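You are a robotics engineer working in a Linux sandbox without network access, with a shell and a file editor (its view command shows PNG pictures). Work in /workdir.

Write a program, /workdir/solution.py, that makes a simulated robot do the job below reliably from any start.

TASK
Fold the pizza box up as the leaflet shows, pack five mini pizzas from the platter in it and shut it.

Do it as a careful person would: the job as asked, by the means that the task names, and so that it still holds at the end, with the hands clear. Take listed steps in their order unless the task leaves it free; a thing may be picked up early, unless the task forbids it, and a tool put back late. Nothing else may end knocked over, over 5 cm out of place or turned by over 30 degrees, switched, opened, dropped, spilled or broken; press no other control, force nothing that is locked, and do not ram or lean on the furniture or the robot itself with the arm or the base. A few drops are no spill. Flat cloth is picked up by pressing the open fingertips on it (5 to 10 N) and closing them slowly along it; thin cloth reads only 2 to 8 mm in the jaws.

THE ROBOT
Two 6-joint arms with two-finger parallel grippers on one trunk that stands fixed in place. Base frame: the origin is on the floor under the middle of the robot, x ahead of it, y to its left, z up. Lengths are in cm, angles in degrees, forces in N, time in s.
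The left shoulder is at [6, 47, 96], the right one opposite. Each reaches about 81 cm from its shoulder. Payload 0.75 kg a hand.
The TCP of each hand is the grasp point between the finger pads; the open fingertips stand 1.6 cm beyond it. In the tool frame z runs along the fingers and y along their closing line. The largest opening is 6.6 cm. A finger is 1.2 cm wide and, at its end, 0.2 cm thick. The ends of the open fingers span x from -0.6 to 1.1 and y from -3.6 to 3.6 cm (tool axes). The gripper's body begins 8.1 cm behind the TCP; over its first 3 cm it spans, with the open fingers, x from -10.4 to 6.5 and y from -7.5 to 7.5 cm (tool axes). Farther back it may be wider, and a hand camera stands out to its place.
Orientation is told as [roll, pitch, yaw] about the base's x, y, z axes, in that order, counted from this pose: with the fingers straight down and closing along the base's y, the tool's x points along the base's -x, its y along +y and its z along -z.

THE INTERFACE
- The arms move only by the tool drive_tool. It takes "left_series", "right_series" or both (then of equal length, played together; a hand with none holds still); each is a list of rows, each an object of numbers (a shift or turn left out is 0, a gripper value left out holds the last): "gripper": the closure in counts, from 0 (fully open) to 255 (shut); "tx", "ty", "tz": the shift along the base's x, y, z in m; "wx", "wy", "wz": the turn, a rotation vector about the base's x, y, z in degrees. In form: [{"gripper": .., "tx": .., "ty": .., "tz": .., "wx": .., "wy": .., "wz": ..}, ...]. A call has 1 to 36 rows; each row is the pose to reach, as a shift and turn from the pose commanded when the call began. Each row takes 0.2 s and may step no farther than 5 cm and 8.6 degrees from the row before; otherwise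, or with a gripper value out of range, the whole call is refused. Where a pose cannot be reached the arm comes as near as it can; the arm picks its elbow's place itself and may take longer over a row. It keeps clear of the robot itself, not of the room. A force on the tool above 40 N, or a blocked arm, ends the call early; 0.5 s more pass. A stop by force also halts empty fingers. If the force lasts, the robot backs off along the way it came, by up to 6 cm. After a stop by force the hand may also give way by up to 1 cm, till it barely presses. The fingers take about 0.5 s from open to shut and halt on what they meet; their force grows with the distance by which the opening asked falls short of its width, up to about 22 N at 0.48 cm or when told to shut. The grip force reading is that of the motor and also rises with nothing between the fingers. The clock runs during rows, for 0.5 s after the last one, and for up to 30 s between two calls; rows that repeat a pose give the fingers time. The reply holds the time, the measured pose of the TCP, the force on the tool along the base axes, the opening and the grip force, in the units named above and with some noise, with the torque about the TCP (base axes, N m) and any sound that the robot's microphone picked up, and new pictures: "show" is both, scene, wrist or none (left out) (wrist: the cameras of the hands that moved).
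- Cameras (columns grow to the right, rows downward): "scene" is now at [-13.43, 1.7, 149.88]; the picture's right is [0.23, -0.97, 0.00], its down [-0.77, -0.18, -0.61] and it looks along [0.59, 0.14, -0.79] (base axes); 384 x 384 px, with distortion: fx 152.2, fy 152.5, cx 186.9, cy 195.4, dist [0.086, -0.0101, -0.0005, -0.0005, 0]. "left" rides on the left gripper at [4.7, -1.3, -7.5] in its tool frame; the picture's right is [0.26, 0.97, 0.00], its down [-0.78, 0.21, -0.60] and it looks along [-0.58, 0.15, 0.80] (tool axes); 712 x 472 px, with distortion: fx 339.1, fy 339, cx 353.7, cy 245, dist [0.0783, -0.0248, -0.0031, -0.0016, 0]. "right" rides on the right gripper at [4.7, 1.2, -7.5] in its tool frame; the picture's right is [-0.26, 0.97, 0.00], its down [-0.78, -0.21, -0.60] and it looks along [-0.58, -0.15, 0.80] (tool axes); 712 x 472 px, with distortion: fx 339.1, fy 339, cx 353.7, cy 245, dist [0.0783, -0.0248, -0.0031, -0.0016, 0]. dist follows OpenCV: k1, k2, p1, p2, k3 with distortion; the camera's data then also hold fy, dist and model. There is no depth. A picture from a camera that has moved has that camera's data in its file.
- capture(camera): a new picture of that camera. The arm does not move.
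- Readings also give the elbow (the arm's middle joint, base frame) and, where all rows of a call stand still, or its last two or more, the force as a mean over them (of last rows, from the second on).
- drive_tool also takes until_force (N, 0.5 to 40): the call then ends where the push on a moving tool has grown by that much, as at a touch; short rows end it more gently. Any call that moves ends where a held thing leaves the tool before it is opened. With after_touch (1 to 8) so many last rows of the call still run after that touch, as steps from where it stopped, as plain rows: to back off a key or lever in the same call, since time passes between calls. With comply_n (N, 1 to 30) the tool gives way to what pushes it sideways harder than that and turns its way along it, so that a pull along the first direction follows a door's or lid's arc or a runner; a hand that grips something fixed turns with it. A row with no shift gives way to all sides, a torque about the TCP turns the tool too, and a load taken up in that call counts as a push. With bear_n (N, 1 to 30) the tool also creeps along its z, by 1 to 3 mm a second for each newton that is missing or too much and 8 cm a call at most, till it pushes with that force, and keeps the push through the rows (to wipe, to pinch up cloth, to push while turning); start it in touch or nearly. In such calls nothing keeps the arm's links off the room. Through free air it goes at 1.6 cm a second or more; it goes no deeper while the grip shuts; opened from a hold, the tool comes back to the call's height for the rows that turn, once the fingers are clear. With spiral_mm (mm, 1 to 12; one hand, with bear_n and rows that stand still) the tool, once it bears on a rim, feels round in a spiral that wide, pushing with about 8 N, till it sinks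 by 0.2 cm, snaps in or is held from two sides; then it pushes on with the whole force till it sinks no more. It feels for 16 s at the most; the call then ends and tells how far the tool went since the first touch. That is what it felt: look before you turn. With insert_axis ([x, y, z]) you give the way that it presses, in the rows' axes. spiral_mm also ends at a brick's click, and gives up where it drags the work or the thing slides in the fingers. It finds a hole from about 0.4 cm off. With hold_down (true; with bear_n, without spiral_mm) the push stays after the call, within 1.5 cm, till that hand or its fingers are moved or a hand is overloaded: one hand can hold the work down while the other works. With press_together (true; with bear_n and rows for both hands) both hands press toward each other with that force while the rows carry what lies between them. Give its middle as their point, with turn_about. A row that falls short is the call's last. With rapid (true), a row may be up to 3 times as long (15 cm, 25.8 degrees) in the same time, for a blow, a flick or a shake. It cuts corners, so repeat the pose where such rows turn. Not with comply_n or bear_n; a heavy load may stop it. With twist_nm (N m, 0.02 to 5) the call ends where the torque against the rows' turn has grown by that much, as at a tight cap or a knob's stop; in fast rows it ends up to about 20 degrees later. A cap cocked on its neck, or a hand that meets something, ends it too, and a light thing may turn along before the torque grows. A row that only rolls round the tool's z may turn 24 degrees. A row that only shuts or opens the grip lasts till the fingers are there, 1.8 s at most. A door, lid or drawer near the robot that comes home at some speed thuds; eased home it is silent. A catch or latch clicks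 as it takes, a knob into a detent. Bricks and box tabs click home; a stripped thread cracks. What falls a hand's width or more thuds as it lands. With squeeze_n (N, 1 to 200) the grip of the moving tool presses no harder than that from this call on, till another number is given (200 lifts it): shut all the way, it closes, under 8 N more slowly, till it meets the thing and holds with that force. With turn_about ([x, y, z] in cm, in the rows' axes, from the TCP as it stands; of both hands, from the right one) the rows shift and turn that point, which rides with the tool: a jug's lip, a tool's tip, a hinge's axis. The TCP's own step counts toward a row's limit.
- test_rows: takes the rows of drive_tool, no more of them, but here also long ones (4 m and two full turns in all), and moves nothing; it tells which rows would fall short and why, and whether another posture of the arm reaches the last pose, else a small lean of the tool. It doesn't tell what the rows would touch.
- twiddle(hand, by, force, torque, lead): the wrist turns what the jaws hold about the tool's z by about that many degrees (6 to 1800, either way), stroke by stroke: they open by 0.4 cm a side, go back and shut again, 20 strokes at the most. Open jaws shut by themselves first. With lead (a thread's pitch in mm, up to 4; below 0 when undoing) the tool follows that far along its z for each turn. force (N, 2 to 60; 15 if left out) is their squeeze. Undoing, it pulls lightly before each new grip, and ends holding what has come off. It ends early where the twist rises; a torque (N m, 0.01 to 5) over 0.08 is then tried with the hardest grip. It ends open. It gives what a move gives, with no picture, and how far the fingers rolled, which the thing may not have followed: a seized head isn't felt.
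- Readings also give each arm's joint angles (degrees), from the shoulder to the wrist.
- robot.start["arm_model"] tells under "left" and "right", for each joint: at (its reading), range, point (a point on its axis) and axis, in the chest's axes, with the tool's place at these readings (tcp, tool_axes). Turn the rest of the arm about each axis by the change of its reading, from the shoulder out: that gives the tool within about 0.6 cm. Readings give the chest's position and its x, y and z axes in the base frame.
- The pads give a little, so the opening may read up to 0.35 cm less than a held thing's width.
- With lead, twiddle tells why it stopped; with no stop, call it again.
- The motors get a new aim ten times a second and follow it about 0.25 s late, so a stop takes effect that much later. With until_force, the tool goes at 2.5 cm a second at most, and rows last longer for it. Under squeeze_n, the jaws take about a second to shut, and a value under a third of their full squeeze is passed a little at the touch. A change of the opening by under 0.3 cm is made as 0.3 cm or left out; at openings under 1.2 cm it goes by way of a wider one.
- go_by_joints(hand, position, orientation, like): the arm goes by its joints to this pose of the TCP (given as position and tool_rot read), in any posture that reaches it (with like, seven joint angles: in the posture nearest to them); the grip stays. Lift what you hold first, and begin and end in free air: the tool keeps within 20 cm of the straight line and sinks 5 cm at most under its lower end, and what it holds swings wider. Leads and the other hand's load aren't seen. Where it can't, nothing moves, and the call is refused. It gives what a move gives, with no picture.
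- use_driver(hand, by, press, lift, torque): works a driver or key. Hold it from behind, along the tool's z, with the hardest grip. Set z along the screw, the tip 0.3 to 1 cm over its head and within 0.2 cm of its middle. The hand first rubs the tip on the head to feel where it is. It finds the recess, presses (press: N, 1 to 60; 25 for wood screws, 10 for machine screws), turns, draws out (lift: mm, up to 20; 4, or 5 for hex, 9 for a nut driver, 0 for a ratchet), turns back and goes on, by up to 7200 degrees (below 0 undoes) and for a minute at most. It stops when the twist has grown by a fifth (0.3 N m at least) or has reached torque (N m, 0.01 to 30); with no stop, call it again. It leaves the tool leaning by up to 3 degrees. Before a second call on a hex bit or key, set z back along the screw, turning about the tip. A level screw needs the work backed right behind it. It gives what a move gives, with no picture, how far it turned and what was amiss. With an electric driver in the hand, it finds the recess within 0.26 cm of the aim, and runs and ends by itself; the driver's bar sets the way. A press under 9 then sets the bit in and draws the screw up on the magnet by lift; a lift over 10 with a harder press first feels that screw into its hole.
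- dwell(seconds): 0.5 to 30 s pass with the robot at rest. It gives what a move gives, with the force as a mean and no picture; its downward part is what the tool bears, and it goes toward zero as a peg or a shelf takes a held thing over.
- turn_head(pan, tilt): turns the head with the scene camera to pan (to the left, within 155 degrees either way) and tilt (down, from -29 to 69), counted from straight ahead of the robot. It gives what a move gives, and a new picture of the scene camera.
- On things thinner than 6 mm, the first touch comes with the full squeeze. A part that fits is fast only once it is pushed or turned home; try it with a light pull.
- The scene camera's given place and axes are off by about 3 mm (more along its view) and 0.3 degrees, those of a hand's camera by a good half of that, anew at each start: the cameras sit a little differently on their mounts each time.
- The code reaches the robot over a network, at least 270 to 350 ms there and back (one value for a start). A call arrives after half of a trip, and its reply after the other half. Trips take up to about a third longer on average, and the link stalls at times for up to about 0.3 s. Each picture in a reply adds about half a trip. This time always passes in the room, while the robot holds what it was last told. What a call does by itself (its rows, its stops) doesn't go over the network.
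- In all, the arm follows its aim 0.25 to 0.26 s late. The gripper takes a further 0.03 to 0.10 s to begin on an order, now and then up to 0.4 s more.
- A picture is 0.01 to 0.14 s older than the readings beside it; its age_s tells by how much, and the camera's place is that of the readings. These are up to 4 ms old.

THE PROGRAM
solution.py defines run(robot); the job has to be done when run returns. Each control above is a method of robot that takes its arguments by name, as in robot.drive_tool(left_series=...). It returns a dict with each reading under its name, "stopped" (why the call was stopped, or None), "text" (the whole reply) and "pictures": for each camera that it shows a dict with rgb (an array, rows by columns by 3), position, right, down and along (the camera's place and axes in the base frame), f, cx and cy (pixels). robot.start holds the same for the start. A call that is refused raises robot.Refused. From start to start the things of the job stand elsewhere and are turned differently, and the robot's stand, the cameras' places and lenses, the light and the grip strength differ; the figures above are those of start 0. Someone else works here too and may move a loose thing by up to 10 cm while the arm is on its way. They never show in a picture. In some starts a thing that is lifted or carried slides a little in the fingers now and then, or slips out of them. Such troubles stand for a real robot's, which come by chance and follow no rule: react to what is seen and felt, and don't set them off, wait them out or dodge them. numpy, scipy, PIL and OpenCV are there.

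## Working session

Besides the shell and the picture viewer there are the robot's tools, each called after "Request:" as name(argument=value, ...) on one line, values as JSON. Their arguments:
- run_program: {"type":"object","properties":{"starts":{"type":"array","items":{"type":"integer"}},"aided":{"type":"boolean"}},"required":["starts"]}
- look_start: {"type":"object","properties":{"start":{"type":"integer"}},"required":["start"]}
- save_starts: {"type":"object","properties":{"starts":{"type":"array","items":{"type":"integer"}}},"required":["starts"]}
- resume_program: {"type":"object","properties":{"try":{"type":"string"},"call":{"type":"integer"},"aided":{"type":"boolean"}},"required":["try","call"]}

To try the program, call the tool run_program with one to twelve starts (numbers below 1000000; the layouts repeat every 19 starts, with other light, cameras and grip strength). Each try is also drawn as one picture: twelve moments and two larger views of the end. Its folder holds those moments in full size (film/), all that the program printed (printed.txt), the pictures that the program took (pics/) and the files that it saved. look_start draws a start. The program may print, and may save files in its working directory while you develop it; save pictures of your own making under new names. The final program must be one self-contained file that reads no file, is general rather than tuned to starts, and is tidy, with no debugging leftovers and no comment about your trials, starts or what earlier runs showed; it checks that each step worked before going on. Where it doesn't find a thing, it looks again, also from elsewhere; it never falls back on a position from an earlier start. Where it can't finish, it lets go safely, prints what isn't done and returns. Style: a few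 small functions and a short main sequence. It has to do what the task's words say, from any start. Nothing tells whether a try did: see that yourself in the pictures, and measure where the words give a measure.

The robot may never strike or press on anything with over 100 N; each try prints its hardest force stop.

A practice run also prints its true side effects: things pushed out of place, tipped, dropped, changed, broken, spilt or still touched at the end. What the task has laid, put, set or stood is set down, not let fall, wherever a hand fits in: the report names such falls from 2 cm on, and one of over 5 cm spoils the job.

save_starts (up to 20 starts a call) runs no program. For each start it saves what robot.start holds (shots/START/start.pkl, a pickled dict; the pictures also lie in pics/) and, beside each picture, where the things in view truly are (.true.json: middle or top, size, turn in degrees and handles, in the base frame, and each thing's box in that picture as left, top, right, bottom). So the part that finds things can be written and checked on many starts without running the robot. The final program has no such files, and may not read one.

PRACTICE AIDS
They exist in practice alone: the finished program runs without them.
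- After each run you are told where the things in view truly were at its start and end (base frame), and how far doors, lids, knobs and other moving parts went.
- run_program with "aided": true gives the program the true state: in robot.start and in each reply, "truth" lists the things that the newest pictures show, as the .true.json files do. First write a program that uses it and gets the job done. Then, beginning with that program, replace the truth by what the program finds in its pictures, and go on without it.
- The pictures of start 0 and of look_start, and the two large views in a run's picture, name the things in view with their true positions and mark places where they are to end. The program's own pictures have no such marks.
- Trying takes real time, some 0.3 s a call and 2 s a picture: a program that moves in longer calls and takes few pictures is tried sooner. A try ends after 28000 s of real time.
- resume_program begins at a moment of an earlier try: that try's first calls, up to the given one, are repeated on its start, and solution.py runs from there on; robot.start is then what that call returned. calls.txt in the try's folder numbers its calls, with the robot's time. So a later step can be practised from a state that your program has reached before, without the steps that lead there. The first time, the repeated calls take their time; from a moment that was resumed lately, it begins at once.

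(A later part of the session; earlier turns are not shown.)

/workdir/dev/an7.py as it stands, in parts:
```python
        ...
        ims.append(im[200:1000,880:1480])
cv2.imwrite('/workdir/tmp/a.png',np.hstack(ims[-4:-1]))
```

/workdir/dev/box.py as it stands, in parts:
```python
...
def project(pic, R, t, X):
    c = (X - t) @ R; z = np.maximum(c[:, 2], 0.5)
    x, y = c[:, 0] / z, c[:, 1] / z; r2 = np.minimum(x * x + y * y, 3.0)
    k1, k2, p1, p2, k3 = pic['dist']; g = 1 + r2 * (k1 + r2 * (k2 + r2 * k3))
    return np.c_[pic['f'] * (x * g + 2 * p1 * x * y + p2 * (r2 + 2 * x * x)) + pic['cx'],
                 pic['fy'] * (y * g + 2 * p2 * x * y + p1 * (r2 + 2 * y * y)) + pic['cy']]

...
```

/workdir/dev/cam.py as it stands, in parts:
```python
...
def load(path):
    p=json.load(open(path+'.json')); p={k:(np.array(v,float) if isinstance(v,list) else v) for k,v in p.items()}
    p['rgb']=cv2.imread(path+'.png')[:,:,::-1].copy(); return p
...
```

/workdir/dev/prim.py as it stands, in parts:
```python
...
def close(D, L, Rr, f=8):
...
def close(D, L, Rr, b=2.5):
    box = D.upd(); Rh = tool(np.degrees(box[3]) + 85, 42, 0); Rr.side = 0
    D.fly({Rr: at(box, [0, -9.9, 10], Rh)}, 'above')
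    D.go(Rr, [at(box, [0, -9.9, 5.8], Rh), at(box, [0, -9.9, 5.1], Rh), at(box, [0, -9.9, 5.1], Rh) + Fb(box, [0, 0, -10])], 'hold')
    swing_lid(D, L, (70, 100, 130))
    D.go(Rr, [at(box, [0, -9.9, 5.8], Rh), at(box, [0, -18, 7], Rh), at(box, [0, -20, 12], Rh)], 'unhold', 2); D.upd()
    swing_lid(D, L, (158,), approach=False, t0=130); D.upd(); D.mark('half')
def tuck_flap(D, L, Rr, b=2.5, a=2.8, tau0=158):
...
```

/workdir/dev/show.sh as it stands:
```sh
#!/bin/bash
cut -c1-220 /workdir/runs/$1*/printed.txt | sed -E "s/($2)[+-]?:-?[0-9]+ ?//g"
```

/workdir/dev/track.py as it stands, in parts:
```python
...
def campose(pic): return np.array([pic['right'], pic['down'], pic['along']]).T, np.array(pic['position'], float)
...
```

Request:
resume_program(try="034_start12", call=261, aided=true)

```text
start 12: the program ran to its end; ended at 790 s after 22 calls; force stops 0; side effects: none; picture: runs/036_start12/film.png
truly, at the start (base frame, cm): pizza box middle [40.1, 6.6, 74.1], turned -1.0 degrees; mini pizza middle [35.9, -25.5, 76.0], turned -84.0 degrees; pizza box inside top [40.1, 6.8, 74.3], turned -1.0 degrees; mini pizza middle [43.7, -29.0, 76.0], turned 136.0 degrees; mini pizza middle [28.6, -31.5, 76.0], turned -14.0 degrees; mini pizza middle [44.2, -38.4, 76.0], turned 66.0 degrees; mini pizza middle [36.4, -35.0, 76.0], turned -154.0 degrees; pizza box left front ear middle [27.9, -5.9, 74.1], turned to -0.0 degrees (shut 90.0, open 0.0); pizza box left side middle [28.1, 6.8, 74.1], turned to 0.0 degrees (shut 90.0, open 0.0); pizza box front wall middle [39.9, -6.0, 74.1], turned to -0.0 degrees (shut 90.0, open 0.0); pizza box wall top middle [39.9, -8.7, 74.1], turned to -0.0 degrees (shut 90.0, open 0.0); pizza box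 inner wall middle [39.9, -11.4, 74.1], turned to 0.0 degrees (shut 90.0, open 0.0); pizza box left back ear middle [28.3, 19.3, 74.1], turned to 0.0 degrees (shut 90.0, open 0.0); pizza box right front ear middle [52.0, -6.3, 74.1], turned to -0.0 degrees (shut 90.0, open 0.0); pizza box back wall middle [40.3, 19.2, 74.1], turned to -0.0 degrees (shut 90.0, open 0.0); pizza box right side middle [52.2, 6.4, 74.1], turned to 0.0 degrees (shut 90.0, open 0.0)
truly, at the end (base frame, cm): pizza box middle [39.5, -1.3, 74.1], turned -6.0 degrees; pizza box inside top [39.5, -1.1, 74.3], turned -6.0 degrees; pizza box wall top middle [38.4, -11.1, 79.0], turned to 80.3 degrees (shut 90.0, open 0.0); pizza box back wall middle [40.6, 8.9, 76.6], turned to 88.1 degrees (shut 90.0, open 0.0); pizza box inner wall middle [38.5, -10.7, 76.7], turned to 98.7 degrees (shut 90.0, open 0.0); pizza box lid middle [39.6, -0.6, 78.6], turned to 93.8 degrees (shut 90.0, open 0.0); pizza box lid flap middle [38.5, -10.2, 76.4], turned to 86.1 degrees (shut 90.0, open 0.0); pizza box front wall middle [38.4, -11.4, 76.6], turned to 89.5 degrees (shut 90.0, open 0.0); pizza box right lid wing middle [48.5, -1.8, 76.7], turned to 95.7 degrees (shut 90.0, open 0.0); pizza box left lid wing middle [30.4, 0.1, 76.7], turned to 90.8 degrees (shut 90.0, open 0.0); pizza box right side middle [49.1, -2.3, 76.6], turned to 89.5 degrees (shut 90.0, open 0.0); pizza box left side middle [29.9, -0.2, 76.6], turned to 89.5 degrees (shut 90.0, open 0.0); platter middle [38.1, -31.1, 74.6], turned 66.0 degrees; leaflet middle [74.5, -1.2, 87.3], turned -96.0 degrees
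truly, parts that move: pizza box left front ear turns from 90 (shut) to 0 (open) degrees: -0 at the start, -0 to -0 on the way, -0 at the end; pizza box left side turns from 90 (shut) to 0 (open) degrees: 0 at the start, 0 to 89.5 on the way, 89.5 at the end; pizza box front wall turns from 90 (shut) to 0 (open) degrees: -0 at the start, -0 to 89.5 on the way, 89.5 at the end; pizza box wall top turns from 90 (shut) to 0 (open) degrees: -0 at the start, -0 to 80.3 on the way, 80.3 at the end; pizza box inner wall turns from 90 (shut) to 0 (open) degrees: 0 at the start, 0 to 98.8 on the way, 98.7 at the end; pizza box left back ear turns from 90 (shut) to 0 (open) degrees: 0 at the start, 0 to 90.1 on the way, 90 at the end; pizza box right front ear turns from 90 (shut) to 0 (open) degrees: -0 at the start, -0 to -0 on the way, -0 at the end; pizza box back wall turns from 90 (shut) to 0 (open) degrees: -0 at the start, -0 to 90.5 on the way, 88.1 at the end
0.  ] F[1 2 1] w0.0/17| r [ 0.16 -9.33  8.95] e[ 0.36 -0.13  0.17] F[-3 -8  3] w5.5/0| box [ 0.3 -0.5  0.1] -2 t0 back:90 bear-:90 flap:90 front:90 inner:99 lid:69 side-:89 top:80 wing-:91
8 tuck 162 100 | l [ 0.14 11.56  3.46] e[0.32 0.03 0.  ] F[-2  5 -2] w0.0/17| r [ 0.18 -9.01  8.45] e[ 0.38 -0.24  0.17] F[-2 -7  2] w5.6/1| box [ 0.3 -0.5  0.1] -2 t0 back:90 bear-:90 flap:98 front:90 inner:99 lid:70 side-:89 top:80 wing-:91
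9 tuck 166 102 | l [ 0.13 11.53  3.46] e[0.31 0.01 0.01] F[-1  5 -1] w0.0/17| r [-0.05 -8.99  6.88] e[ 0.15 -0.1  -0.05] F[ 0 -4  3] w5.6/1| box [ 0.2 -0.7  0.1] -2 t0 back:90 bear-:90 flap:104 front:90 inner:99 lid:75 side+:89 top:80 wing-:91
10 tuck 170 102 | l [ 0.13 11.53  3.46] e[0.31 0.01 0.01] F[-1  5 -1] w0.0/17| r [-0.06 -8.99  5.64] e[0.14 0.01 0.03] F[ 0 -3  3] w5.6/1| box [ 0.1 -0.7  0.1] -2 t0 back:90 bear-:90 flap:106 front:90 inner:99 lid:79 side+:89 top:80 wing-:91
11 tuck 173 100 | l [ 0.13 11.52  3.46] e[ 0.31 -0.    0.01] F[-1  4 -1] w0.0/17| r [-0.06 -9.    4.96] e[0.14 0.09 0.34] F[ 0 -5  7] w5.5/0| box [ 0.1 -0.7  0.2] -2 t0 back:90 bear-:90 flap:106 front:90 inner:99 lid:81 side+:89 top:80 wing-:91
13 ease | l [-0.01 11.67  3.39] e[ 0.17  0.15 -0.07] F[0 2 0] w0.0/16| r [-0.32 -9.81  5.18] e[-0.12  0.32  0.3 ] F[ 6  6 -4] w5.5/0| box [-0.  -1.   0.1] -3 t0 back:87 flap:90 front:89 inner:99 lid:84 side+:89 side-:89 top:80 wing-:91
14 off | r [ -0.34 -13.31   9.87] e[-0.14 -0.16  0.01] F[ 4  4 -4] w5.5/0| box [ 0.  -1.2  0.1] -3 t0 back:87 flap:90 front:90 inner:99 lid:84 side+:89 side-:89 top:80 wing-:91
15 above | r [ 0.09 -7.02 12.02] e[ 0.09 -0.01  0.02] F[-3 -5  2] w0.0/7| box [-0.  -0.5  0.1] -1 t0 back:87 flap:90 front:90 inner:99 lid:84 side+:89 side-:89 top:80 wing-:91
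16 press | r [-0.08 -7.09  4.87] e[-0.08 -0.09 -0.23] F[1 1 3] w0.0/7| box [-0.  -0.4  0.1] -1 t0 back:88 flap:87 front:90 inner:99 lid:93 side+:89 side-:89 top:80 wing-:91
17 up | r [-0.04 -7.08 13.11] e[-0.04 -0.08  0.01] F[ 1  0 -4] w0.0/7| box [-0.  -0.5  0.1] -1 t0 back:88 flap:86 front:90 inner:99 lid:94 side+:90 side-:90 top:80 wing-:91
18 away | l [-0.24 14.96 11.89] e[-0.03 -0.05  0.04] F[ 0 -2 -4] w0.0/17| box [-0.  -0.5  0.1] -1 t0 back:88 flap:86 front:90 inner:99 lid:94 side+:90 side-:90 top:80 wing-:91
20 dwell | box [-0.  -0.5  0.1] -1 t0 back:88 flap:86 front:90 inner:99 lid:94 side+:90 side-:90 top:80 wing-:91
22 dwell | box [-0.  -0.5  0.1] -1 t0 back:88 flap:86 front:90 inner:99 lid:94 side+:90 side-:90 top:80 wing-:91
```

```bash
cd /workdir; dev/show.sh 036 'fear|front|top|inner|side|wing|bear' | head -12
```

```text
1 before | r [ -0.44 -13.61  15.11] e[ 0.02 -0.12  0.01] F[-5 -3  0] w5.5/0| box [-0.  -0.5  0.1] -1 t0 flap:53 lid:66 
2 take CLOSE 1.6 | r [-0.04 -9.84 10.58] e[ 0.16 -0.06  0.1 ] F[-5 -6  3] w5.5/0| box [-0.  -0.4  0.1] -1 t0 flap:63 lid:70 
3 off | l [-0.1  -1.13 14.09] e[-0.01 -0.03 -0.05] F[ 6 -6 -3] w0.0/17| box [-0.  -0.4  0.1] -1 t0 flap:62 lid:70 
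4 behind | l [-0.14 16.14  9.89] e[0.04 0.12 0.04] F[ 7 -5 -3] w0.0/17| box [-0.  -0.5  0.1] -1 t0 back:87 flap:62 lid:71 
5 stop | l [-0.19 11.85  3.4 ] e[-0.01  0.32 -0.05] F[-7  8  3] w0.0/17| box [ 0.1 -0.5  0.1] -1 t0 back:89 flap:66 lid:68 
6 tuck 160 75 | l [-0.03 11.7   3.45] e[0.15 0.18 0.  ] F[-5  7  1] w0.0/17| r [ 0.14 -9.53  9.69] e[0.34 0.08 0.28] F[-3 -5  3] w5.5/1| box [ 0.2 -0.5  0.1] -1 t0 back:90 flap:81 lid:68 side-:
7 tuck 161 88 | l [ 0.14 11.57  3.46] e[0.32 0.04 0.  ] F[1 2 1] w0.0/17| r [ 0.16 -9.33  8.95] e[ 0.36 -0.13  0.17] F[-3 -8  3] w5.5/0| box [ 0.3 -0.5  0.1] -2 t0 back:90 flap:90 lid:69 side-:
8 tuck 162 100 | l [ 0.14 11.56  3.46] e[0.32 0.03 0.  ] F[-2  5 -2] w0.0/17| r [ 0.18 -9.01  8.45] e[ 0.38 -0.24  0.17] F[-2 -7  2] w5.6/1| box [ 0.3 -0.5  0.1] -2 t0 back:90 flap:98 lid:70 si
9 tuck 166 102 | l [ 0.13 11.53  3.46] e[0.31 0.01 0.01] F[-1  5 -1] w0.0/17| r [-0.05 -8.99  6.88] e[ 0.15 -0.1  -0.05] F[ 0 -4  3] w5.6/1| box [ 0.2 -0.7  0.1] -2 t0 back:90 flap:104 lid:75 s
10 tuck 170 102 | l [ 0.13 11.53  3.46] e[0.31 0.01 0.01] F[-1  5 -1] w0.0/17| r [-0.06 -8.99  5.64] e[0.14 0.01 0.03] F[ 0 -3  3] w5.6/1| box [ 0.1 -0.7  0.1] -2 t0 back:90 flap:106 lid:79 sid
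11 tuck 173 100 | l [ 0.13 11.52  3.46] e[ 0.31 -0.    0.01] F[-1  4 -1] w0.0/17| r [-0.06 -9.    4.96] e[0.14 0.09 0.34] F[ 0 -5  7] w5.5/0| box [ 0.1 -0.7  0.2] -2 t0 back:90 flap:106 lid:81 
13 ease | l [-0.01 11.67  3.39] e[ 0.17  0.15 -0.07] F[0 2 0] w0.0/16| r [-0.32 -9.81  5.18] e[-0.12  0.32  0.3 ] F[ 6  6 -4] w5.5/0| box [-0.  -1.   0.1] -3 t0 back:87 flap:90 lid:84 
```

```bash
cd /workdir
ls runs/036_start12/film
```

```text
00_705s.png
01_705s.png
02_720s.png
03_720s.png
04_768s.png
05_768s.png
06_769s.png
07_769s.png
08_790s.png
09_790s.png
10_790s.png
11_790s.png
```

View /workdir/runs/036_start12/film.png

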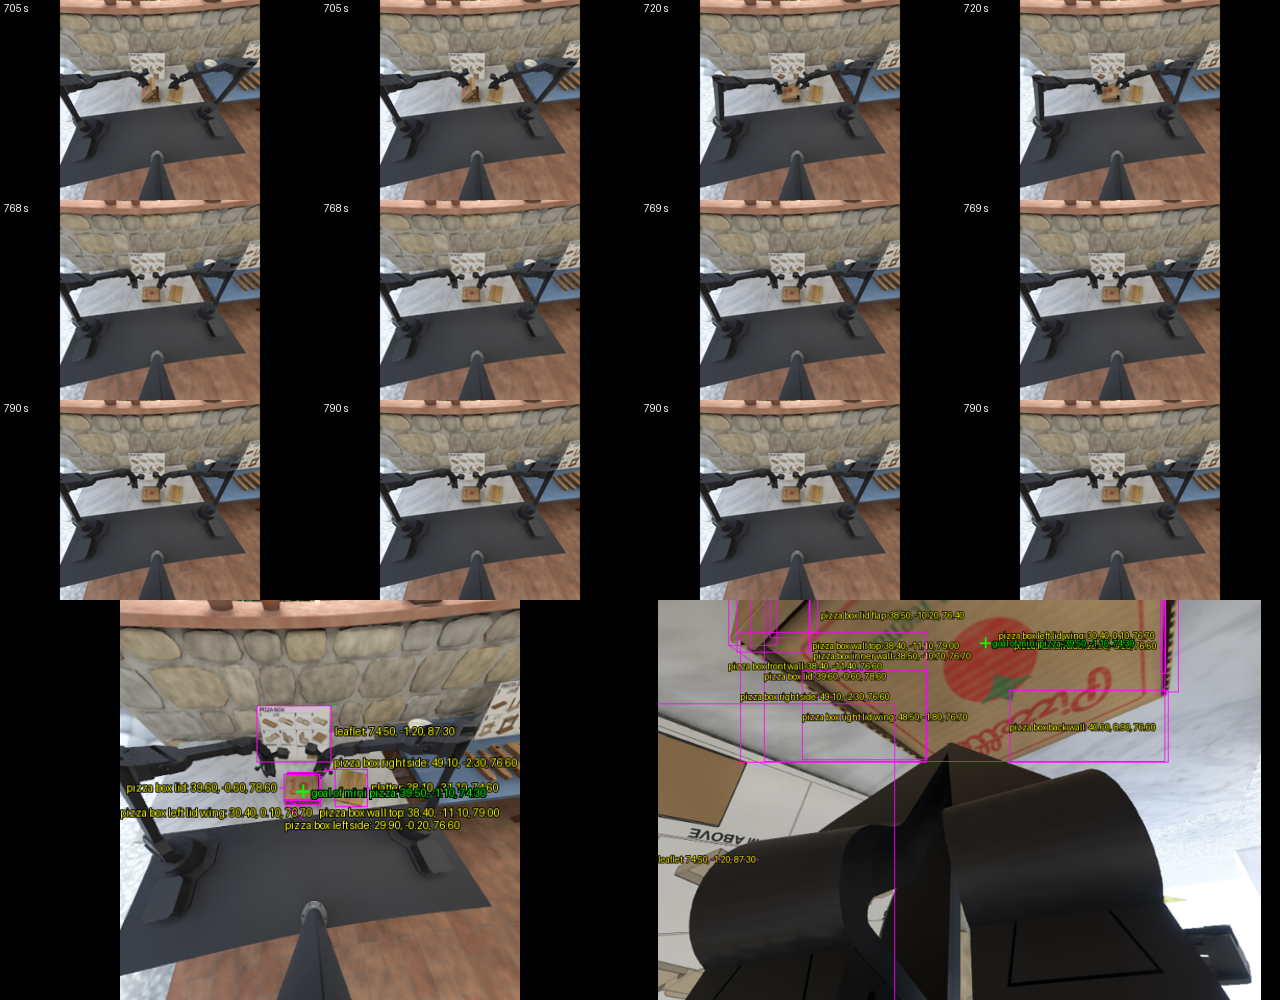

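```bash
cd /workdir/dev; for i in 12 14 16 18; do echo "## $i"; cat exp$i.py; done; cd ..; dev/show.sh 022 'wing|lid|flap|bear' | cut -c1-200; dev/show.sh 025 'wing|lid|flap|bear' | cut -c1-200
```

```text
## 12
def run(robot):
    D = Dev(robot, 1500, '/workdir/runs/018_start12/pinched.pkl'); L, Rr, box = D.L, D.R, D.box
    hold(D, Rr, 0, -7, 24)
    stroke(D, L, 'side-', (-9.65, 5), (-1, 0), (0, -1), 4.8, 20, 150)
    stroke(D, L, 'side+', (9.65, 7), (1, 0), (0, -1), 4.8, 25, 155)
    D.fly({L: at(box, [0, 14, 14], tool(-90, 25), 6.6)}, 'away', show='both'); D.mark('sides')
    if min(D.ang('side+'), D.ang('side-')) < 60: return
    ear(D, L, 1, 1, 15, stops=(90,)); ear(D, L, -1, 1, 10, 160)
    D.fly({L: at(box, [0, 14, 14], tool(-90, 25), 6.6)}, 'away', show='both'); D.mark('bears')
    unhold(D, Rr); D.fly({Rr: at(box, [0, -18, 14], tool(80, 25), 6.6)}, 'away', show='both')
    hold(D, L, 0, 5, 18, 30)
    ear(D, Rr, -1, -1, 15); ear(D, Rr, 1, -1, 30)
    D.fly({Rr: at(box, [0, -18, 14], tool(80, 25), 6.6)}, 'away', show='both'); D.mark('fears')
    if min(D.ang('fear+'), D.ang('fear-')) < 55: return
    far = ('inner', (0, -20.2))
    for top in (35, 100): stroke(D, Rr, 'front', (0, -10.16), (0, -1), (1, 0), 10.04, 5, top, beta=20, pre=4, k0=0.5, far=far)
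    D.mark('front')
    if D.ang('front') > 25: roll(D, Rr, 5); D.mark('rolled')
## 14
def run(robot):
    D = Dev(robot, 1500, '/workdir/runs/020_start12/fears.pkl'); L, Rr, box = D.L, D.R, D.box
    D.known.update({'side+': 71, 'side-': 74})
    far = ('inner', (0, -20.2))
    for _ in range(3):
        stroke(D, Rr, 'front', (0, -10.16), (0, -1), (1, 0), 10.04, 5, 88, beta=20, pre=4, k0=0.5, far=far)
        if D.ang('front') > 25: break
    else: return
    unhold(D, L); grasp(D, L, 1, 4, 25); D.mark('front')
    roll(D, Rr, 5, [(88, 20, 27), (88, 50, 27), (88, 70, 27), (88, 82, 27)]); D.mark('roof')
    ungrasp(D, L, 1); grasp(D, L, -1, 4, 25); D.mark('second')
    roll(D, Rr, 5, [(88, 95, 26), (88, 110, 24), (89, 122, 20), (90, 135, 15), (90, 150, 10), (90, 165, 5), (90, 180, 0)], approach=False)
    ungrasp(D, L, -1); D.fly({L: at(box, [0, 14, 14], tool(-90, 25), 6.6), Rr: at(box, [0, -20, 14], tool(80, 25), 6.6)}, 'away', show='both'); D.mark('rolled')
## 16
def run(robot):
    D = Dev(robot, 1500, '/workdir/runs/022_start12/second.pkl'); L, Rr, box = D.L, D.R, D.box
    roll(D, Rr, 5, [(88, 95, 26), (89, 120, 20), (90, 130, 15)], approach=False)
    z = 1.9
    tuck(D, Rr, 12, [(z, 5, 3.0, {}), (z + 0.1, -12, 3.0, {})] + [(z + 0.1, b, 0, {}) for b in (-12, -6, 0)])
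    D.mark('closed')
    p, R = Rr.pose(Rr.goal)
    D.go(Rr, [(p, R, 0.0)] * 4, 'light', squeeze_n=8)
    for dz, f in ((0, 6), (0.1, 12), (0.3, 16), (0.6, 18)):
        D.go(Rr, [(p - UP * dz, R, 0.0, -UP * f)] * 2, 'press %d' % f)
    D.go(Rr, [(p - UP * 0.6, R, 0.0, -UP * 18)] * 4, 'hard', squeeze_n=200)
    print(D.rig.last['text'][-600:])
    tuck(D, Rr, 12, [(z, 0, 3, {}), (8, 0, 3, {})])
    ungrasp(D, L, -1); D.fly({L: at(box, [0, 14, 14], tool(-90, 25), 6.6), Rr: at(box, [0, -20, 14], tool(80, 25), 6.6)}, 'away', show='both'); D.mark('rolled')
## 18
def run(robot):
    D = Dev(robot, 1500, '/workdir/runs/026_start12/curled.pkl'); L, Rr, box = D.L, D.R, D.box
    D.known.update({'wing+': 19})
    for name, h, d, e, Ln, gam in (('flap', (0, 34.3), (0, 1), (1, 0), 4.1, 5), ('wing-', (-9.2, 26), (-1, 0), (0, -1), 3.95, 5), ('wing+', (9.2, 26), (1, 0), (0, -1), 3.95, 25)):
        try:
            for _ in range(3):
                curl(D, L, name, h, d, e, Ln, gam)
                if D.ang(name) > 88: break
        except Trouble as x: print(x); D.up(L, 8, 6.6)
    D.fly({L: at(box, [0, 24, 18], tool(-45, 15), 6.6)}, 'away', show='both'); D.mark('curled')
1 above | r [ -0.04 -21.29   6.81] e[-0.04 -0.16 -0.1 ] F[-1 -1  2] w6.6/0| box [-0.1 -0.5  0.1] -1 t0 fear+:73 side+:71 side-:74
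2 engage | r [  0.13 -20.29   0.61] e[0.14 0.15 0.09] F[ 4  0 -5] w6.6/0| box [-0.1 -0.4  0.1] -1 t0 fear+:73 fear-:73 front:2 side-:74
3 push 88 | r [ -0.51 -10.16   9.14] e[-0.51  0.69  0.24] F[-6 -7  1] w6.6/0| box [-0.1 -0.4  0.1] -1 t0 fear+:73 fear-:73 side+:71 side-:74 top:1
4 back | r [  0.08 -15.57  13.24] e[0.08 0.11 0.05] F[ 1  1 -4] w6.6/0| box [-0.1 -0.4  0.1] -1 t0 fear+:73 fear-:73 side+:71 side-:74 top:1
5 above | r [  0.19 -20.94   7.24] e[0.19 0.12 0.33] F[ 5  4 -2] w6.6/0| box [-0.1 -0.5  0.1] -1 t0 fear+:73 inner:1 side+:71 side-:74 top:1
6 engage | r [  0.05 -20.29   0.55] e[0.05 0.07 0.04] F[ 4 -1 -6] w6.6/0| box [-0.1 -0.5  0.1] -1 t0 fear+:73 fear-:73 front:2 inner:1 side-:74 top:1
7 push 88 | r [  0.04 -10.64   9.22] e[0.04 0.21 0.32] F[-5 -8  2] w6.6/0| box [-0.1 -0.5  0.1] -1 t0 fear+:86 front:82 inner:7 side+:68 side-:70 top:8
8 back | r [  0.11 -15.73  13.24] e[ 0.11 -0.11  0.18] F[ 2  2 -4] w6.6/0| box [-0.1 -0.5  0.1] -1 t0 fear+:73 front:39 inner:1 side+:68 side-:70 top:1
9 unhold | l [-0.13  4.95  8.2 ] e[-0.13 -0.05 -0.1 ] F[-1  1 -4] w0.0/18| box [ 0.  -0.5  0.2] -1 t0 fear+:73 front:39 inner:1 side+:68 side-:70 top:1
10 above | l [7.96 4.64 7.51] e[ 0.09  0.19 -0.14] F[-8  5  2] w5.0/0| box [-0.1 -0.5  0.2] -1 t0 fear+:73 fear-:73 front:39 inner:1 side+:68 top:1
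11 grasp | l [9.76 4.44 1.41] e[ 0.27 -0.01  0.33] F[ 5 -2 13] w0.2/23| box [ 0.1 -0.5  0.1] -2 t0 fear+:88 fear-:73 front:35 inner:1 side+:92 top:1
MARK front 11
12 above | r [  0.1  -18.65   7.98] e[0.1  0.04 0.12] F[ 6  4 -2] w4.4/0| box [-0.1 -0.5  0.1] -1 t0 fear+:88 fear-:73 front:35 inner:1 side+:92 top:1
13 wall up | r [  0.   -10.93   9.06] e[ 0.   -0.03 -0.11] F[-6 -7  1] w4.3/0| box [-0.1 -0.5  0.1] -1 t0 fear+:89 fear-:87 front:84 inner:4 side+:92 top:4
14 roll 88 20 | r [-0.04 -9.52  9.03] e[-0.04  0.02 -0.09] F[-5 -8  0] w4.3/0| box [-0.1 -0.5  0.1] -1 t0 fear+:90 fear-:92 front:90 inner:6 side+:92 side-:69 top:7
15 roll 88 50 | r [-0.03 -7.57  8.12] e[-0.03 -0.07  0.03] F[-5 -8  4] w4.4/0| box [-0.1 -0.5  0.1] -1 t0 fear+:90 fear-:100 front:91 inner:13 side+:92 side-:69 top:30
16 roll 88 70 | r [-0.04 -6.56  6.91] e[-0.04  0.06  0.06] F[-5 -8  6] w4.4/0| box [-0.1 -0.5  0.1] -1 t0 fear+:90 fear-:111 front:91 inner:13 side+:92 side-:73 top:53
17 roll 88 82 | r [-0.04 -6.14  6.19] e[-0.04  0.06  0.16] F[-6 -8  8] w4.9/0| box [-0.1 -0.5  0.1] -1 t0 fear+:90 fear-:117 front:91 inner:13 side+:92 side-:79 top:64
MARK roof 17
18 ungrasp | l [7.59 4.54 7.89] e[ 0.07 -0.04 -0.07] F[ 1 -1 -4] w5.0/0| box [-0.1 -0.4  0.1] -1 t0 fear+:90 fear-:118 front:90 inner:13 side+:92 side-:79 top:66
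19 above | l [-7.76  4.35  7.57] e[ 0.08 -0.1  -0.09] F[ 4 -5 -2] w5.0/0| box [-0.1 -0.5  0.1] -1 t0 fear+:90 fear-:118 front:91 inner:12 side+:91 side-:80 top:67
20 grasp | l [-9.78  4.6   1.04] e[-0.28  0.14 -0.04] F[ 0 -1  9] w0.2/23| box [-0.3 -0.4  0.1] 0 t0 fear+:90 fear-:90 front:90 inner:10 side+:88 side-:92 top:69
MARK second 20
21 roll 88 95 | r [ 0.04 -6.04  4.95] e[ 0.04  0.05 -0.08] F[-6 -4  6] w4.9/1| box [-0.1 -0.5  0.1] -1 t0 fear+:90 fear-:90 front:90 inner:10 side+:89 side-:92 top:85
22 roll 88 110 | r [ 0.03 -6.26  3.96] e[ 0.03 -0.03 -0.05] F[-7 -5  7] w4.6/1| box [-0.1 -0.5  0.1] -1 t0 fear+:90 fear-:90 front:90 inner:13 side+:90 side-:92 top:97
23 roll 89 122 | r [ 0.11 -6.41  3.31] e[0.11 0.01 0.05] F[-7 -5  7] w4.3/1| box [-0.1 -0.5  0.1] -1 t0 fear+:90 fear-:90 front:90 inner:23 side+:90 side-:92 top:98
stopped: stopped in row 1 (right hand): the held thing left the tool; the commanded pose is now the measured one
24 roll 90 135 | r [ 0.21 -6.78  2.7 ] e[0. 0. 0.] F[4 5 4] w3.6/2| box [-0.1 -0.6  0.1] -1 t0 fear+:90 fear-:90 front:90 inner:34 side+:90 side-:92 top:98
stopped: stopped in row 2 (right hand): the held thing left the tool; the commanded pose is now the measured one
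25 roll 90 150 | r [ 0.19 -7.28  2.39] e[0. 0. 0.] F[-2 -2  2] w3.0/2| box [-0.1 -0.6  0.2] -1 t0 fear+:90 fear-:90 front:90 inner:45 side+:90 side-:92 top:97
26 roll 90 165 | r [ 0.3  -7.87  2.14] e[0.3  0.33 0.57] F[-4 -4  9] w2.2/7| box [ 0.  -0.5  0.2] -1 t0 fear+:90 fear-:90 front:90 inner:58 side+:90 side-:92 top:98
27 roll 90 180 | r [ 0.22 -7.99  2.1 ] e[0.22 0.7  0.71] F[-3 -2  8] w2.1/22| box [-0.1 -0.6  0.1] -1 t0 fear+:90 fear-:90 front:90 inner:59 side+:90 side-:92 top:98
28 squeeze | r [ 0.22 -8.01  2.11] e[0.22 0.64 0.72] F[-3 -4  8] w2.1/21| box [-0.1 -0.6  0.1] -1 t0 fear+:90 fear-:90 front:90 inner:59 side+:90 side-:92 top:98
29 open | r [-0.1  -7.84  1.48] e[-0.1   0.37  0.09] F[-4 -4  4] w3.0/1| box [-0.1 -0.7  0.2] -2 t0 fear+:90 fear-:90 front:90 inner:60 side+:90 side-:92 top:97
30 up | r [-0.33 -8.24  8.27] e[-0.33 -0.08 -0.12] F[ 0  1 -4] w3.1/0| box [-0.3 -1.   0.2] -3 t0 fear-:89 front:52 inner:32 side+:72 side-:92 top:57
31 ungrasp | l [-7.89  4.8   7.74] e[-0.1   0.19 -0.16] F[ 1  0 -4] w5.0/0| box [-0.2 -1.   0.2] -3 t0 fear-:76 front:52 inner:32 side+:72 side-:74 top:57
34 away | l [ 0.22 14.02 13.97] e[ 0.22  0.02 -0.03] F[ 1  0 -4] w6.6/0| r [ -3.29 -19.35  14.12] e[ 0.06 -0.04  0.12] F[ 7  5 -1] w6.6/0| box [-0.2 -1.   0.2] -3 t0 fear+:74 fear-:76 front:52 inner:3
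MARK rolled 34
1 roll 88 95 | r [ 0.05 -6.06  4.94] e[ 0.05  0.03 -0.09] F[-5 -4  5] w4.9/1| box [-0.1 -0.5  0.1] -1 t0 fear-:90 front:90 inner:10 side+:89 side-:92 top:85
2 roll 89 120 | r [ 0.18 -6.4   3.46] e[ 0.18 -0.04  0.08] F[-6 -4  7] w4.4/1| box [-0.1 -0.5  0.1] -1 t0 fear-:90 front:90 inner:21 side+:90 side-:92 top:98
3 roll 90 130 | r [ 0.19 -6.76  2.91] e[ 0.19 -0.11  0.13] F[-7 -5  8] w3.9/1| box [-0.1 -0.5  0.1] -1 t0 fear-:90 front:90 inner:32 side+:90 side-:92 top:98
(left)
5 tuck 1.9 5 3.0 | r [ 0.26 -7.17  2.3 ] e[0.26 0.05 0.13] F[-6 -8  6] w3.0/2| box [-0.1 -0.6  0.1] -1 t0 fear-:90 front:90 inner:46 side+:90 side-:92 top:98
6 tuck 2.0 -12 3.0 | r [ 0.21 -7.5   1.59] e[0.21 0.31 0.26] F[-4 -8  6] w2.9/1| box [-0.1 -0.6  0.1] -1 t0 fear-:90 front:90 inner:57 side+:90 side-:92 top:98
7 tuck 2.0 -12 0.0 | r [ 0.24 -7.97  1.65] e[0.24 0.13 0.26] F[-5 -8  7] w2.3/23| box [-0.1 -0.6  0.2] -1 t0 fear-:90 front:90 inner:79 side+:90 side-:92 top:84
8 tuck 2.0 -6 0.0 | r [ 0.42 -9.11  1.93] e[ 0.42 -0.25  0.11] F[ 9 11 -3] w0.9/23| box [ 0.  -0.4  0.1] -1 t0 fear-:90 front:90 inner:111 side+:90 side-:92 top:69
9 tuck 2.0 0 0.0 | r [ 0.07 -9.35  1.95] e[ 0.07 -0.07 -0.05] F[ 8 10 -3] w0.8/23| box [-0.1 -0.6  0.2] -2 t0 fear-:90 front:90 inner:112 side+:89 side-:92 top:68
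MARK closed 9
10 light | r [ 0.04 -9.32  1.96] e[ 0.04 -0.09 -0.04] F[ 5  7 -4] w0.9/8| box [-0.1 -0.7  0.2] -2 t0 fear-:90 front:90 inner:112 side+:89 side-:92 top:68
11 press 6 | r [-0.03 -9.41  1.84] e[-0.03 -0.17 -0.16] F[-5 -4 14] w0.9/8| box [-0.2 -0.7  0.2] -2 t0 fear-:90 front:90 inner:101 side+:89 side-:92 top:79
12 press 12 | r [-0.05 -9.46  1.04] e[-0.05 -0.22 -0.86] F[1 2 9] w0.9/7| box [-0.2 -0.8  0.2] -2 t0 fear-:90 front:90 inner:100 side+:89 side-:92 top:80 heard: click, click
13 press 16 | r [-0.11 -9.44  0.77] e[-0.11 -0.23 -0.93] F[ 0  0 12] w0.9/7| box [-0.2 -0.8  0.2] -2 t0 fear-:90 front:90 inner:100 side+:89 side-:92 top:80
14 press 18 | r [-0.15 -9.43  0.47] e[-0.14 -0.21 -0.93] F[ 2  2 14] w0.9/7| box [-0.2 -0.8  0.2] -2 t0 fear-:90 front:90 inner:100 side+:89 side-:92 top:80
15 hard | r [-0.14 -9.48  0.46] e[-0.14 -0.22 -0.94] F[-5 -4 16] w0.9/23| box [-0.2 -0.8  0.2] -2 t0 fear-:90 front:90 inner:100 side+:89 side-:92 top:80
9.4, 0.0, 114.7, 48.2, 25.7, -80.4]
left_elbow: [19.7, 32.49, 119.21]
right_position: [41.2, -3.82, 76.07]
right_tool_rot: [-2.5, -11.5, -0.9]
right_ft_force: [-4.5, -4.6, 15.8]
right_mean force: [-2.67, -3.43, 15.89]
right_torque: [0.22, -0.09, -0.02]
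right_grip_width: 0.86
right_finger_force: 23.4
right_joint angles: [54.7, 52.6, 0.0, 64.9, -12.7, 58.7, 62.0]
right_elbow: [21.9, -24.59, 109.5]
right joints allow a turn about the tool's z of: [110.0, -230.0]
chest position: [-0.02, -0.01, 96.0]
chest axes: [[1.0, 0.0, 0.0002], [0.0, 1.0, 0.0], [-0.0002, 0.0, 1.0]]
head pan, tilt: [-8.0, 59.3]
16 tuck 1.9 0 3.0 | r [ 0.08 -7.1   2.1 ] e[0.08 0.07 0.2 ] F[-3 -5 -2] w3.0/0| box [ 0.  -0.6  0.2] -2 t0 fear-:90 front:90 inner:99 side+:89 side-:92 top:80
17 tuck 8.0 0 3.0 | r [-0.02 -7.15  7.85] e[-0.02  0.02 -0.15] F[ 1  2 -3] w3.0/0| box [ 0.  -0.5  0.2] -1 t0 fear-:90 front:90 inner:99 side+:89 side-:92 top:80
18 ungrasp | l [-7.78  4.67  7.64] e[ 0.    0.05 -0.24] F[-1  0 -4] w5.0/0| box [ 0.  -0.5  0.2] -1 t0 fear-:90 front:90 inner:99 side+:89 side-:92 top:80
21 away | l [ 0.09 14.05 13.93] e[ 0.09  0.05 -0.07] F[ 1  0 -4] w6.6/0| r [ -3.43 -19.33  13.99] e[-0.08 -0.02 -0.01] F[ 5  5 -1] w6.6/0| box [ 0.  -0.5  0.2] -1 t0 fear+:90 fear-:90 front:90 inner:9
MARK rolled 21
```

```bash
cd /workdir; dev/show.sh 020 'wing|lid|flap' | cut -c1-200 | head -48; cat dev/rd.py; python3 - <<'E'
import pickle
for s in (0,7,12):
    d=pickle.load(open('shots/%d/start.pkl'%s,'rb'))
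    print(s,{k:v for k,v in d.items() if k not in('pictures','text','arm_model','truth')}, {k:(v['rgb'].shape) for k,v in d['pictures'].items()})
print(d['pictures']['scene'].keys())
E
```

```text
1 above | r [-0.14 -7.05  7.14] e[-0.14 -0.05  0.14] F[-4 -5  3] w0.0/16| box [-0.1 -0.5  0.2] -1 t0 side+:9 side-:10
2 hold | r [-0.02 -7.05  0.53] e[-0.02 -0.05  0.23] F[ 1  0 22] w0.0/16| box [-0.1 -0.5  0.1] -1 t0 side+:9 side-:10
3 above | l [-15.15   5.03   6.97] e[ 0.01  0.03 -0.02] F[ 4 -5 -3] w6.6/0| box [-0.1 -0.5  0.1] -1 t0 side+:9 side-:10
4 engage | l [-14.36   5.2    0.06] e[0.1  0.2  0.02] F[-8  3  4] w6.6/0| box [-0.1 -0.5  0.1] -1 t0 side+:9 side-:10
5 push 150 | l [-6.57  4.96  2.45] e[ 0.16 -0.04  0.38] F[-7  4 17] w6.6/1| box [ 0.  -0.5  0.1] -2 t0 bear-:-17 fear-:-17 side+:9 side-:143
6 back | l [-11.88   5.07   8.32] e[ 0.08  0.07 -0.09] F[ 0  1 -5] w6.6/0| box [ 0.  -0.5  0.1] -2 t0 bear-:-7 fear-:-7 side+:9 side-:74
7 above | l [15.32  7.38  6.74] e[ 0.16  0.38 -0.25] F[-9  5  1] w6.6/0| box [-0.1 -0.5  0.1] -1 t0 fear-:-7 side+:9 side-:74
8 engage | l [14.91  7.3  -0.  ] e[ 0.44  0.3  -0.04] F[14 -2  6] w6.6/0| box [-0.1 -0.5  0.1] -1 t0 fear-:-7 side+:9 side-:74
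9 push 155 | l [7.05 7.01 2.23] e[0.48 0.01 0.43] F[ 3  2 16] w6.6/1| box [-0.4 -0.4  0.1] 1 t0 bear+:-6 fear+:-6 fear-:-7 side+:138 side-:74
10 back | l [11.87  7.01  8.49] e[ 0.13  0.01 -0.01] F[ 0 -1 -4] w6.6/0| box [-0.4 -0.4  0.1] 1 t0 fear-:-7 side+:71 side-:74
11 away | l [ 3.45 13.94 13.97] e[ 0.03 -0.08 -0.03] F[ 7 -2 -1] w6.6/0| box [-0.4 -0.4  0.1] 1 t0 fear-:-7 side+:71 side-:74
MARK sides 11
12 above | l [12.42 14.41  6.92] e[0.06 0.22 0.  ] F[-6  4  0] w0.0/18| box [-0.1 -0.5  0.1] -1 t0 fear-:-7 side+:71 side-:74
13 down | l [12.49 14.39  1.92] e[0.13 0.2  0.01] F[ 2 -1  3] w0.0/18| box [-0.1 -0.5  0.1] -1 t0 fear-:-7 side+:71 side-:74
14 ear 90 | l [ 6.93 11.21  3.93] e[0.19 0.25 0.1 ] F[-6  5  2] w4.5/0| box [-0.1 -0.5  0.1] -1 t0 bear+:87 fear-:-7 side+:78 side-:74
15 ear 145 | l [8.04 7.54 3.36] e[ 0.07  0.19 -0.04] F[-7  6  1] w3.2/0| box [-0.1 -0.5  0.1] -1 t0 bear+:144 fear-:-7 side+:71 side-:74
16 back | l [ 7.33 12.97  8.68] e[0.01 0.05 0.08] F[-1  0 -4] w4.0/0| box [-0.1 -0.5  0.1] -1 t0 bear+:75 fear-:-7 side+:72 side-:74
17 above | l [-12.61  13.89   6.71] e[ 0.07 -0.07 -0.24] F[ 4 -4 -4] w0.0/18| box [-0.1 -0.5  0.1] -1 t0 bear-:-7 fear-:-7 side+:72 side-:74
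18 down | l [-12.71  13.84   1.92] e[-0.03 -0.12 -0.04] F[0 0 4] w0.0/18| box [-0.1 -0.5  0.1] -1 t0 bear-:-7 fear-:-7 side+:72 side-:74
19 ear 160 | l [-8.6   6.77  3.11] e[ 0.04 -0.02 -0.02] F[-2  3  2] w2.4/0| box [-0.1 -0.5  0.1] -1 t0 bear-:158 fear-:-7 side+:72 side-:72
20 back | l [-7.29 12.95  8.42] e[-0.12  0.03 -0.13] F[ 0  0 -4] w4.0/0| box [-0.1 -0.5  0.1] -1 t0 bear-:84 fear-:-7 side+:72 side-:74
21 away | l [ 3.44 13.97 13.95] e[ 0.04  0.07 -0.05] F[-4  3  0] w6.5/0| box [-0.1 -0.5  0.1] -1 t0 bear+:75 bear-:84 fear-:-7 side+:72 side-:74
MARK bears 21
22 unhold | r [-0.01 -7.1   8.45] e[-0.09  0.    0.15] F[ 0  0 -5] w0.0/17| box [-0.1 -0.5  0.2] -1 t0 bear+:75 bear-:84 fear-:-7 side+:72 side-:74
23 away | r [  0.08 -18.18  14.  ] e[ 0.09 -0.18 -0.  ] F[ 6  4 -2] w6.6/0| box [-0.1 -0.5  0.2] -1 t0 bear+:75 bear-:84 fear-:-7
24 above | l [-0.13  5.    7.04] e[-0.13 -0.    0.04] F[1 0 2] w0.0/18| box [-0.1 -0.5  0.2] -1 t0 bear+:75 bear-:84 side+:72 side-:74
25 hold | l [-0.14  5.    0.32] e[-0.14  0.    0.02] F[ 1 -2 12] w0.0/18| box [ 0.  -0.6  0.1] -1 t0 bear+:75 bear-:84 side+:72 side-:74
26 above | r [-12.59 -13.93   7.01] e[0.08 0.02 0.09] F[1 1 3] w0.0/18| box [-0.1 -0.5  0.1] -1 t0 bear+:75 bear-:84 fear-:-7 side+:72 side-:74
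27 down | r [-12.57 -13.93   2.01] e[0.1  0.02 0.09] F[2 0 3] w0.0/18| box [-0.1 -0.5  0.1] -1 t0 bear+:75 bear-:84 fear-:-6 side+:72 side-:74
28 ear 145 | r [-7.6  -7.55  3.43] e[ 0.19 -0.2   0.11] F[-4 -7  1] w3.3/0| box [-0.1 -0.5  0.1] -1 t0 bear+:75 bear-:84 fear-:140 side+:72 side-:76
29 back | r [ -7.01 -12.92   8.61] e[ 0.15 -0.01  0.1 ] F[ 0  1 -5] w4.0/0| box [-0.1 -0.5  0.1] -1 t0 bear+:75 bear-:84 fear-:73 side+:72 side-:74
30 above | r [ 12.68 -14.63   6.75] e[ 0.32 -0.49 -0.05] F[-10  -5   0] w0.0/18| box [-0.1 -0.5  0.1] -1 t0 bear+:75 bear-:84 side+:72 side-:74
31 down | r [ 12.46 -14.52   1.72] e[ 0.1  -0.37 -0.08] F[-4 -2  3] w0.0/18| box [-0.1 -0.5  0.1] -1 t0 bear+:75 bear-:84 side+:72 side-:74
32 ear 145 | r [ 8.08 -7.58  3.34] e[ 0.13 -0.28  0.07] F[-9 -7  2] w3.3/0| box [-0.1 -0.5  0.1] -1 t0 bear+:75 bear-:84 fear+:142 side+:68 side-:74
33 back | r [  7.48 -12.85   8.75] e[0.11 0.02 0.28] F[ 2  1 -4] w3.9/0| box [-0.2 -0.5  0.1] -1 t0 bear+:75 bear-:84 fear+:73 side+:71 side-:74
34 away | r [ -3.42 -17.39  14.01] e[-0.07 -0.08  0.01] F[ 6  6 -2] w6.6/0| box [-0.2 -0.5  0.1] -1 t0 bear+:75 bear-:84 fear+:73 fear-:73 side+:71 side-:74
MARK fears 34
35 above | r [ -0.03 -21.29   6.8 ] e[-0.03 -0.16 -0.11] F[-2  0  2] w6.6/0| box [-0.1 -0.5  0.1] -1 t0 bear+:75 bear-:84 fear+:73 side+:71 side-:74
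36 engage | r [  0.01 -20.28   0.15] e[0.01 0.16 0.24] F[-6 -9  4] w6.6/0| box [-0.1 -0.4  0.1] -1 t0 bear+:75 bear-:84 fear+:73 fear-:73 side-:74
37 push 35 | r [ -0.58 -17.84   5.92] e[-0.58  0.86  0.22] F[ 0  0 -5] w6.6/0| box [-0.1 -0.4  0.1] -1 t0 bear+:75 bear-:84 fear+:73 fear-:73 inner:1 side-:74
38 back | r [  0.16 -21.18  10.82] e[0.16 0.02 0.11] F[ 1  1 -4] w6.6/0| box [-0.1 -0.4  0.1] -1 t0 bear+:75 bear-:84 fear+:73 inner:1 side+:71 side-:74
39 above | r [  0.09 -21.16   6.97] e[ 0.09 -0.07  0.05] F[ 1 -1  3] w6.6/0| box [-0.1 -0.5  0.1] -1 t0 bear+:75 bear-:84 fear+:73 inner:1 side+:71 side-:74
40 engage | r [ -0.14 -20.33   0.15] e[-0.14  0.06  0.23] F[-6 -8  3] w6.6/1| box [-0.1 -0.5  0.1] -1 t0 bear+:75 bear-:84 fear+:73 fear-:73 inner:1 side-:74 top:1
41 push 100 | r [ 0.03 -8.64  9.08] e[0.04 0.36 0.28] F[-5 -9  2] w6.6/1| box [-0.1 -0.5  0.1] -1 t0 bear+:75 bear-:84 fear+:102 front:95 inner:7 side+:68 side-:70 top:8
42 back | r [  0.13 -15.66  13.21] e[ 0.13 -0.01  0.1 ] F[ 0  0 -5] w6.6/0| box [-0.1 -0.5  0.1] -1 t0 bear+:75 bear-:84 fear+:73 front:46 inner:1 side+:68 side-:70 top:1
MARK front 42
43 above | r [  0.03 -17.61   9.48] e[ 0.03 -0.11  0.01] F[ 6  4 -3] w4.2/0| box [-0.1 -0.5  0.1] -1 t0 bear+:75 bear-:84 fear+:73 front:46 inner:1 side+:68 side-:70 top:1
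44 near | r [  0.22 -16.75   6.44] e[ 0.22 -0.08  0.24] F[-1 -1 -4] w4.2/0| box [-0.1 -0.5  0.1] -1 t0 bear+:75 bear-:84 fear+:73 front:49 inner:1 side+:68 side-:70 top:1
import pickle, cv2, glob, numpy as np
def rundir(n): return sorted(glob.glob(f"/workdir/runs/{int(n):03d}_*" if str(n).isdigit() else "/workdir/runs/" + n))[-1]
def readlog(n, pics=True):
    L = []
    with open(rundir(n) + '/log.pkl', 'rb') as f:
        while True:
            try: e = pickle.load(f)
            except (EOFError, pickle.UnpicklingError): break
            if pics:
                for p in e['rep']['pictures'].values(): p['rgb'] = cv2.imdecode(p['rgb'], 1)
            L.append(e)
    return L
0 {'stopped': None, 'clock': 0.0, 'left_position': [36.38, 20.56, 102.69], 'left_tool_rot': [0.6, 0.6, -0.2], 'left_ft_force': [-0.3, 0.2, -0.3], 'left_torque': [0.01, -0.01, -0.02], 'left_grip_width': 6.6, 'left_finger_force': 0.0, 'left_joint angles': [41.1, 9.1, 0.0, 84.8, -0.1, 87.0, 40.8], 'left_elbow': [14.01, 39.99, 124.68], 'right_position': [28.53, -4.32, 107.15], 'right_tool_rot': [-0.9, 0.4, 0.2], 'right_ft_force': [0.3, -0.8, -0.2], 'right_torque': [-0.01, 0.03, -0.01], 'right_grip_width': 6.6, 'right_finger_force': 0.0, 'right_joint angles': [62.2, 28.7, 0.0, 46.6, 0.0, 105.7, 61.9], 'right_elbow': [15.09, -29.72, 119.52], 'chest position': [0.01, 0.0, 96.01], 'chest axes': [[1.0, -0.0002, 0.0], [0.0002, 1.0, 0.0], [0.0, 0.0, 1.0]], 'head pan, tilt': [13.1, 52.5]} {'scene': (384, 384, 3), 'right': (472, 712, 3), 'left': (472, 712, 3)}
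7 {'stopped': None, 'clock': 0.0, 'left_position': [28.72, 1.24, 94.52], 'left_tool_rot': [0.7, 0.4, -0.3], 'left_ft_force': [0.7, 0.1, 0.8], 'left_torque': [0.03, 0.04, 0.01], 'left_grip_width': 6.6, 'left_finger_force': 0.1, 'left_joint angles': [63.6, 33.6, 0.0, 62.5, 0.1, 84.8, 63.2], 'left_elbow': [15.6, 27.68, 117.7], 'right_position': [31.94, -35.3, 102.4], 'right_tool_rot': [-0.3, 0.6, 0.1], 'right_ft_force': [0.5, 0.4, -0.5], 'right_torque': [-0.03, 0.0, -0.02], 'right_grip_width': 6.6, 'right_finger_force': 0.1, 'right_joint angles': [24.3, -13.1, 0.0, 111.1, 0.0, 82.7, 24.1], 'right_elbow': [5.11, -47.4, 126.6], 'chest position': [-0.01, -0.01, 96.01], 'chest axes': [[1.0, 0.0, 0.0], [0.0, 1.0, 0.0], [0.0, 0.0, 1.0]], 'head pan, tilt': [-9.1, 61.3]} {'scene': (384, 384, 3), 'right': (472, 712, 3), 'left': (472, 712, 3)}
12 {'stopped': None, 'clock': 0.0, 'left_position': [28.63, -2.07, 94.45], 'left_tool_rot': [1.0, 0.4, -0.3], 'left_ft_force': [0.5, -0.6, 0.3], 'left_torque': [0.01, 0.01, 0.02], 'left_grip_width': 6.59, 'left_finger_force': 0.1, 'left_joint angles': [65.2, 41.8, 0.0, 48.2, 0.0, 91.1, 64.9], 'left_elbow': [16.22, 24.81, 114.41], 'right_position': [34.93, -38.88, 107.43], 'right_tool_rot': [-0.3, 0.7, -0.1], 'right_ft_force': [-0.3, 0.0, -0.5], 'right_torque': [0.0, 0.01, 0.0], 'right_grip_width': 6.59, 'right_finger_force': 0.0, 'right_joint angles': [15.8, -10.6, 0.0, 99.0, -0.1, 92.3, 15.8], 'right_elbow': [6.3, -46.89, 126.6], 'chest position': [-0.0, -0.01, 96.0], 'chest axes': [[1.0, 0.0, 0.0], [0.0, 1.0, 0.0], [0.0, 0.0, 1.0]], 'head pan, tilt': [-8.0, 59.3]} {'scene': (384, 384, 3), 'right': (472, 712, 3), 'left': (472, 712, 3)}
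dict_keys(['position', 'right', 'down', 'along', 'f', 'cx', 'cy', 'fy', 'dist', 'model', 'age_s', 'rgb'])
```

```bash
cd /workdir; python3 - <<'E'
import pickle,cv2,numpy as np,sys
sys.path.insert(0,'dev')
from track import *
ims=[]
for s in range(19):
    d=pickle.load(open('shots/%d/start.pkl'%s,'rb')); p=d['pictures']['scene']; R,t=campose(p)
    X,Y=np.meshgrid(np.arange(85,5,-0.4),np.arange(85,-60,-0.4),indexing='ij')
    uv=project(p,R,t,np.c_[X.ravel(),Y.ravel(),np.full(X.size,74.2)]).astype(np.float32).reshape(*X.shape,2)
    im=cv2.remap(p['rgb'][:,:,::-1],uv[...,0],uv[...,1],cv2.INTER_CUBIC).copy(); cv2.putText(im,str(s),(3,15),0,0.6,(0,255,255),2); ims.append(im)
ims.append(ims[0]*0)
cv2.imwrite('tmp/a.png',np.vstack([np.hstack(ims[i:i+4]) for i in range(0,20,4)]))
E
ls shots
```

```text
0
1
10
11
12
13
14
15
16
17
18
2
3
4
5
6
7
8
9
```

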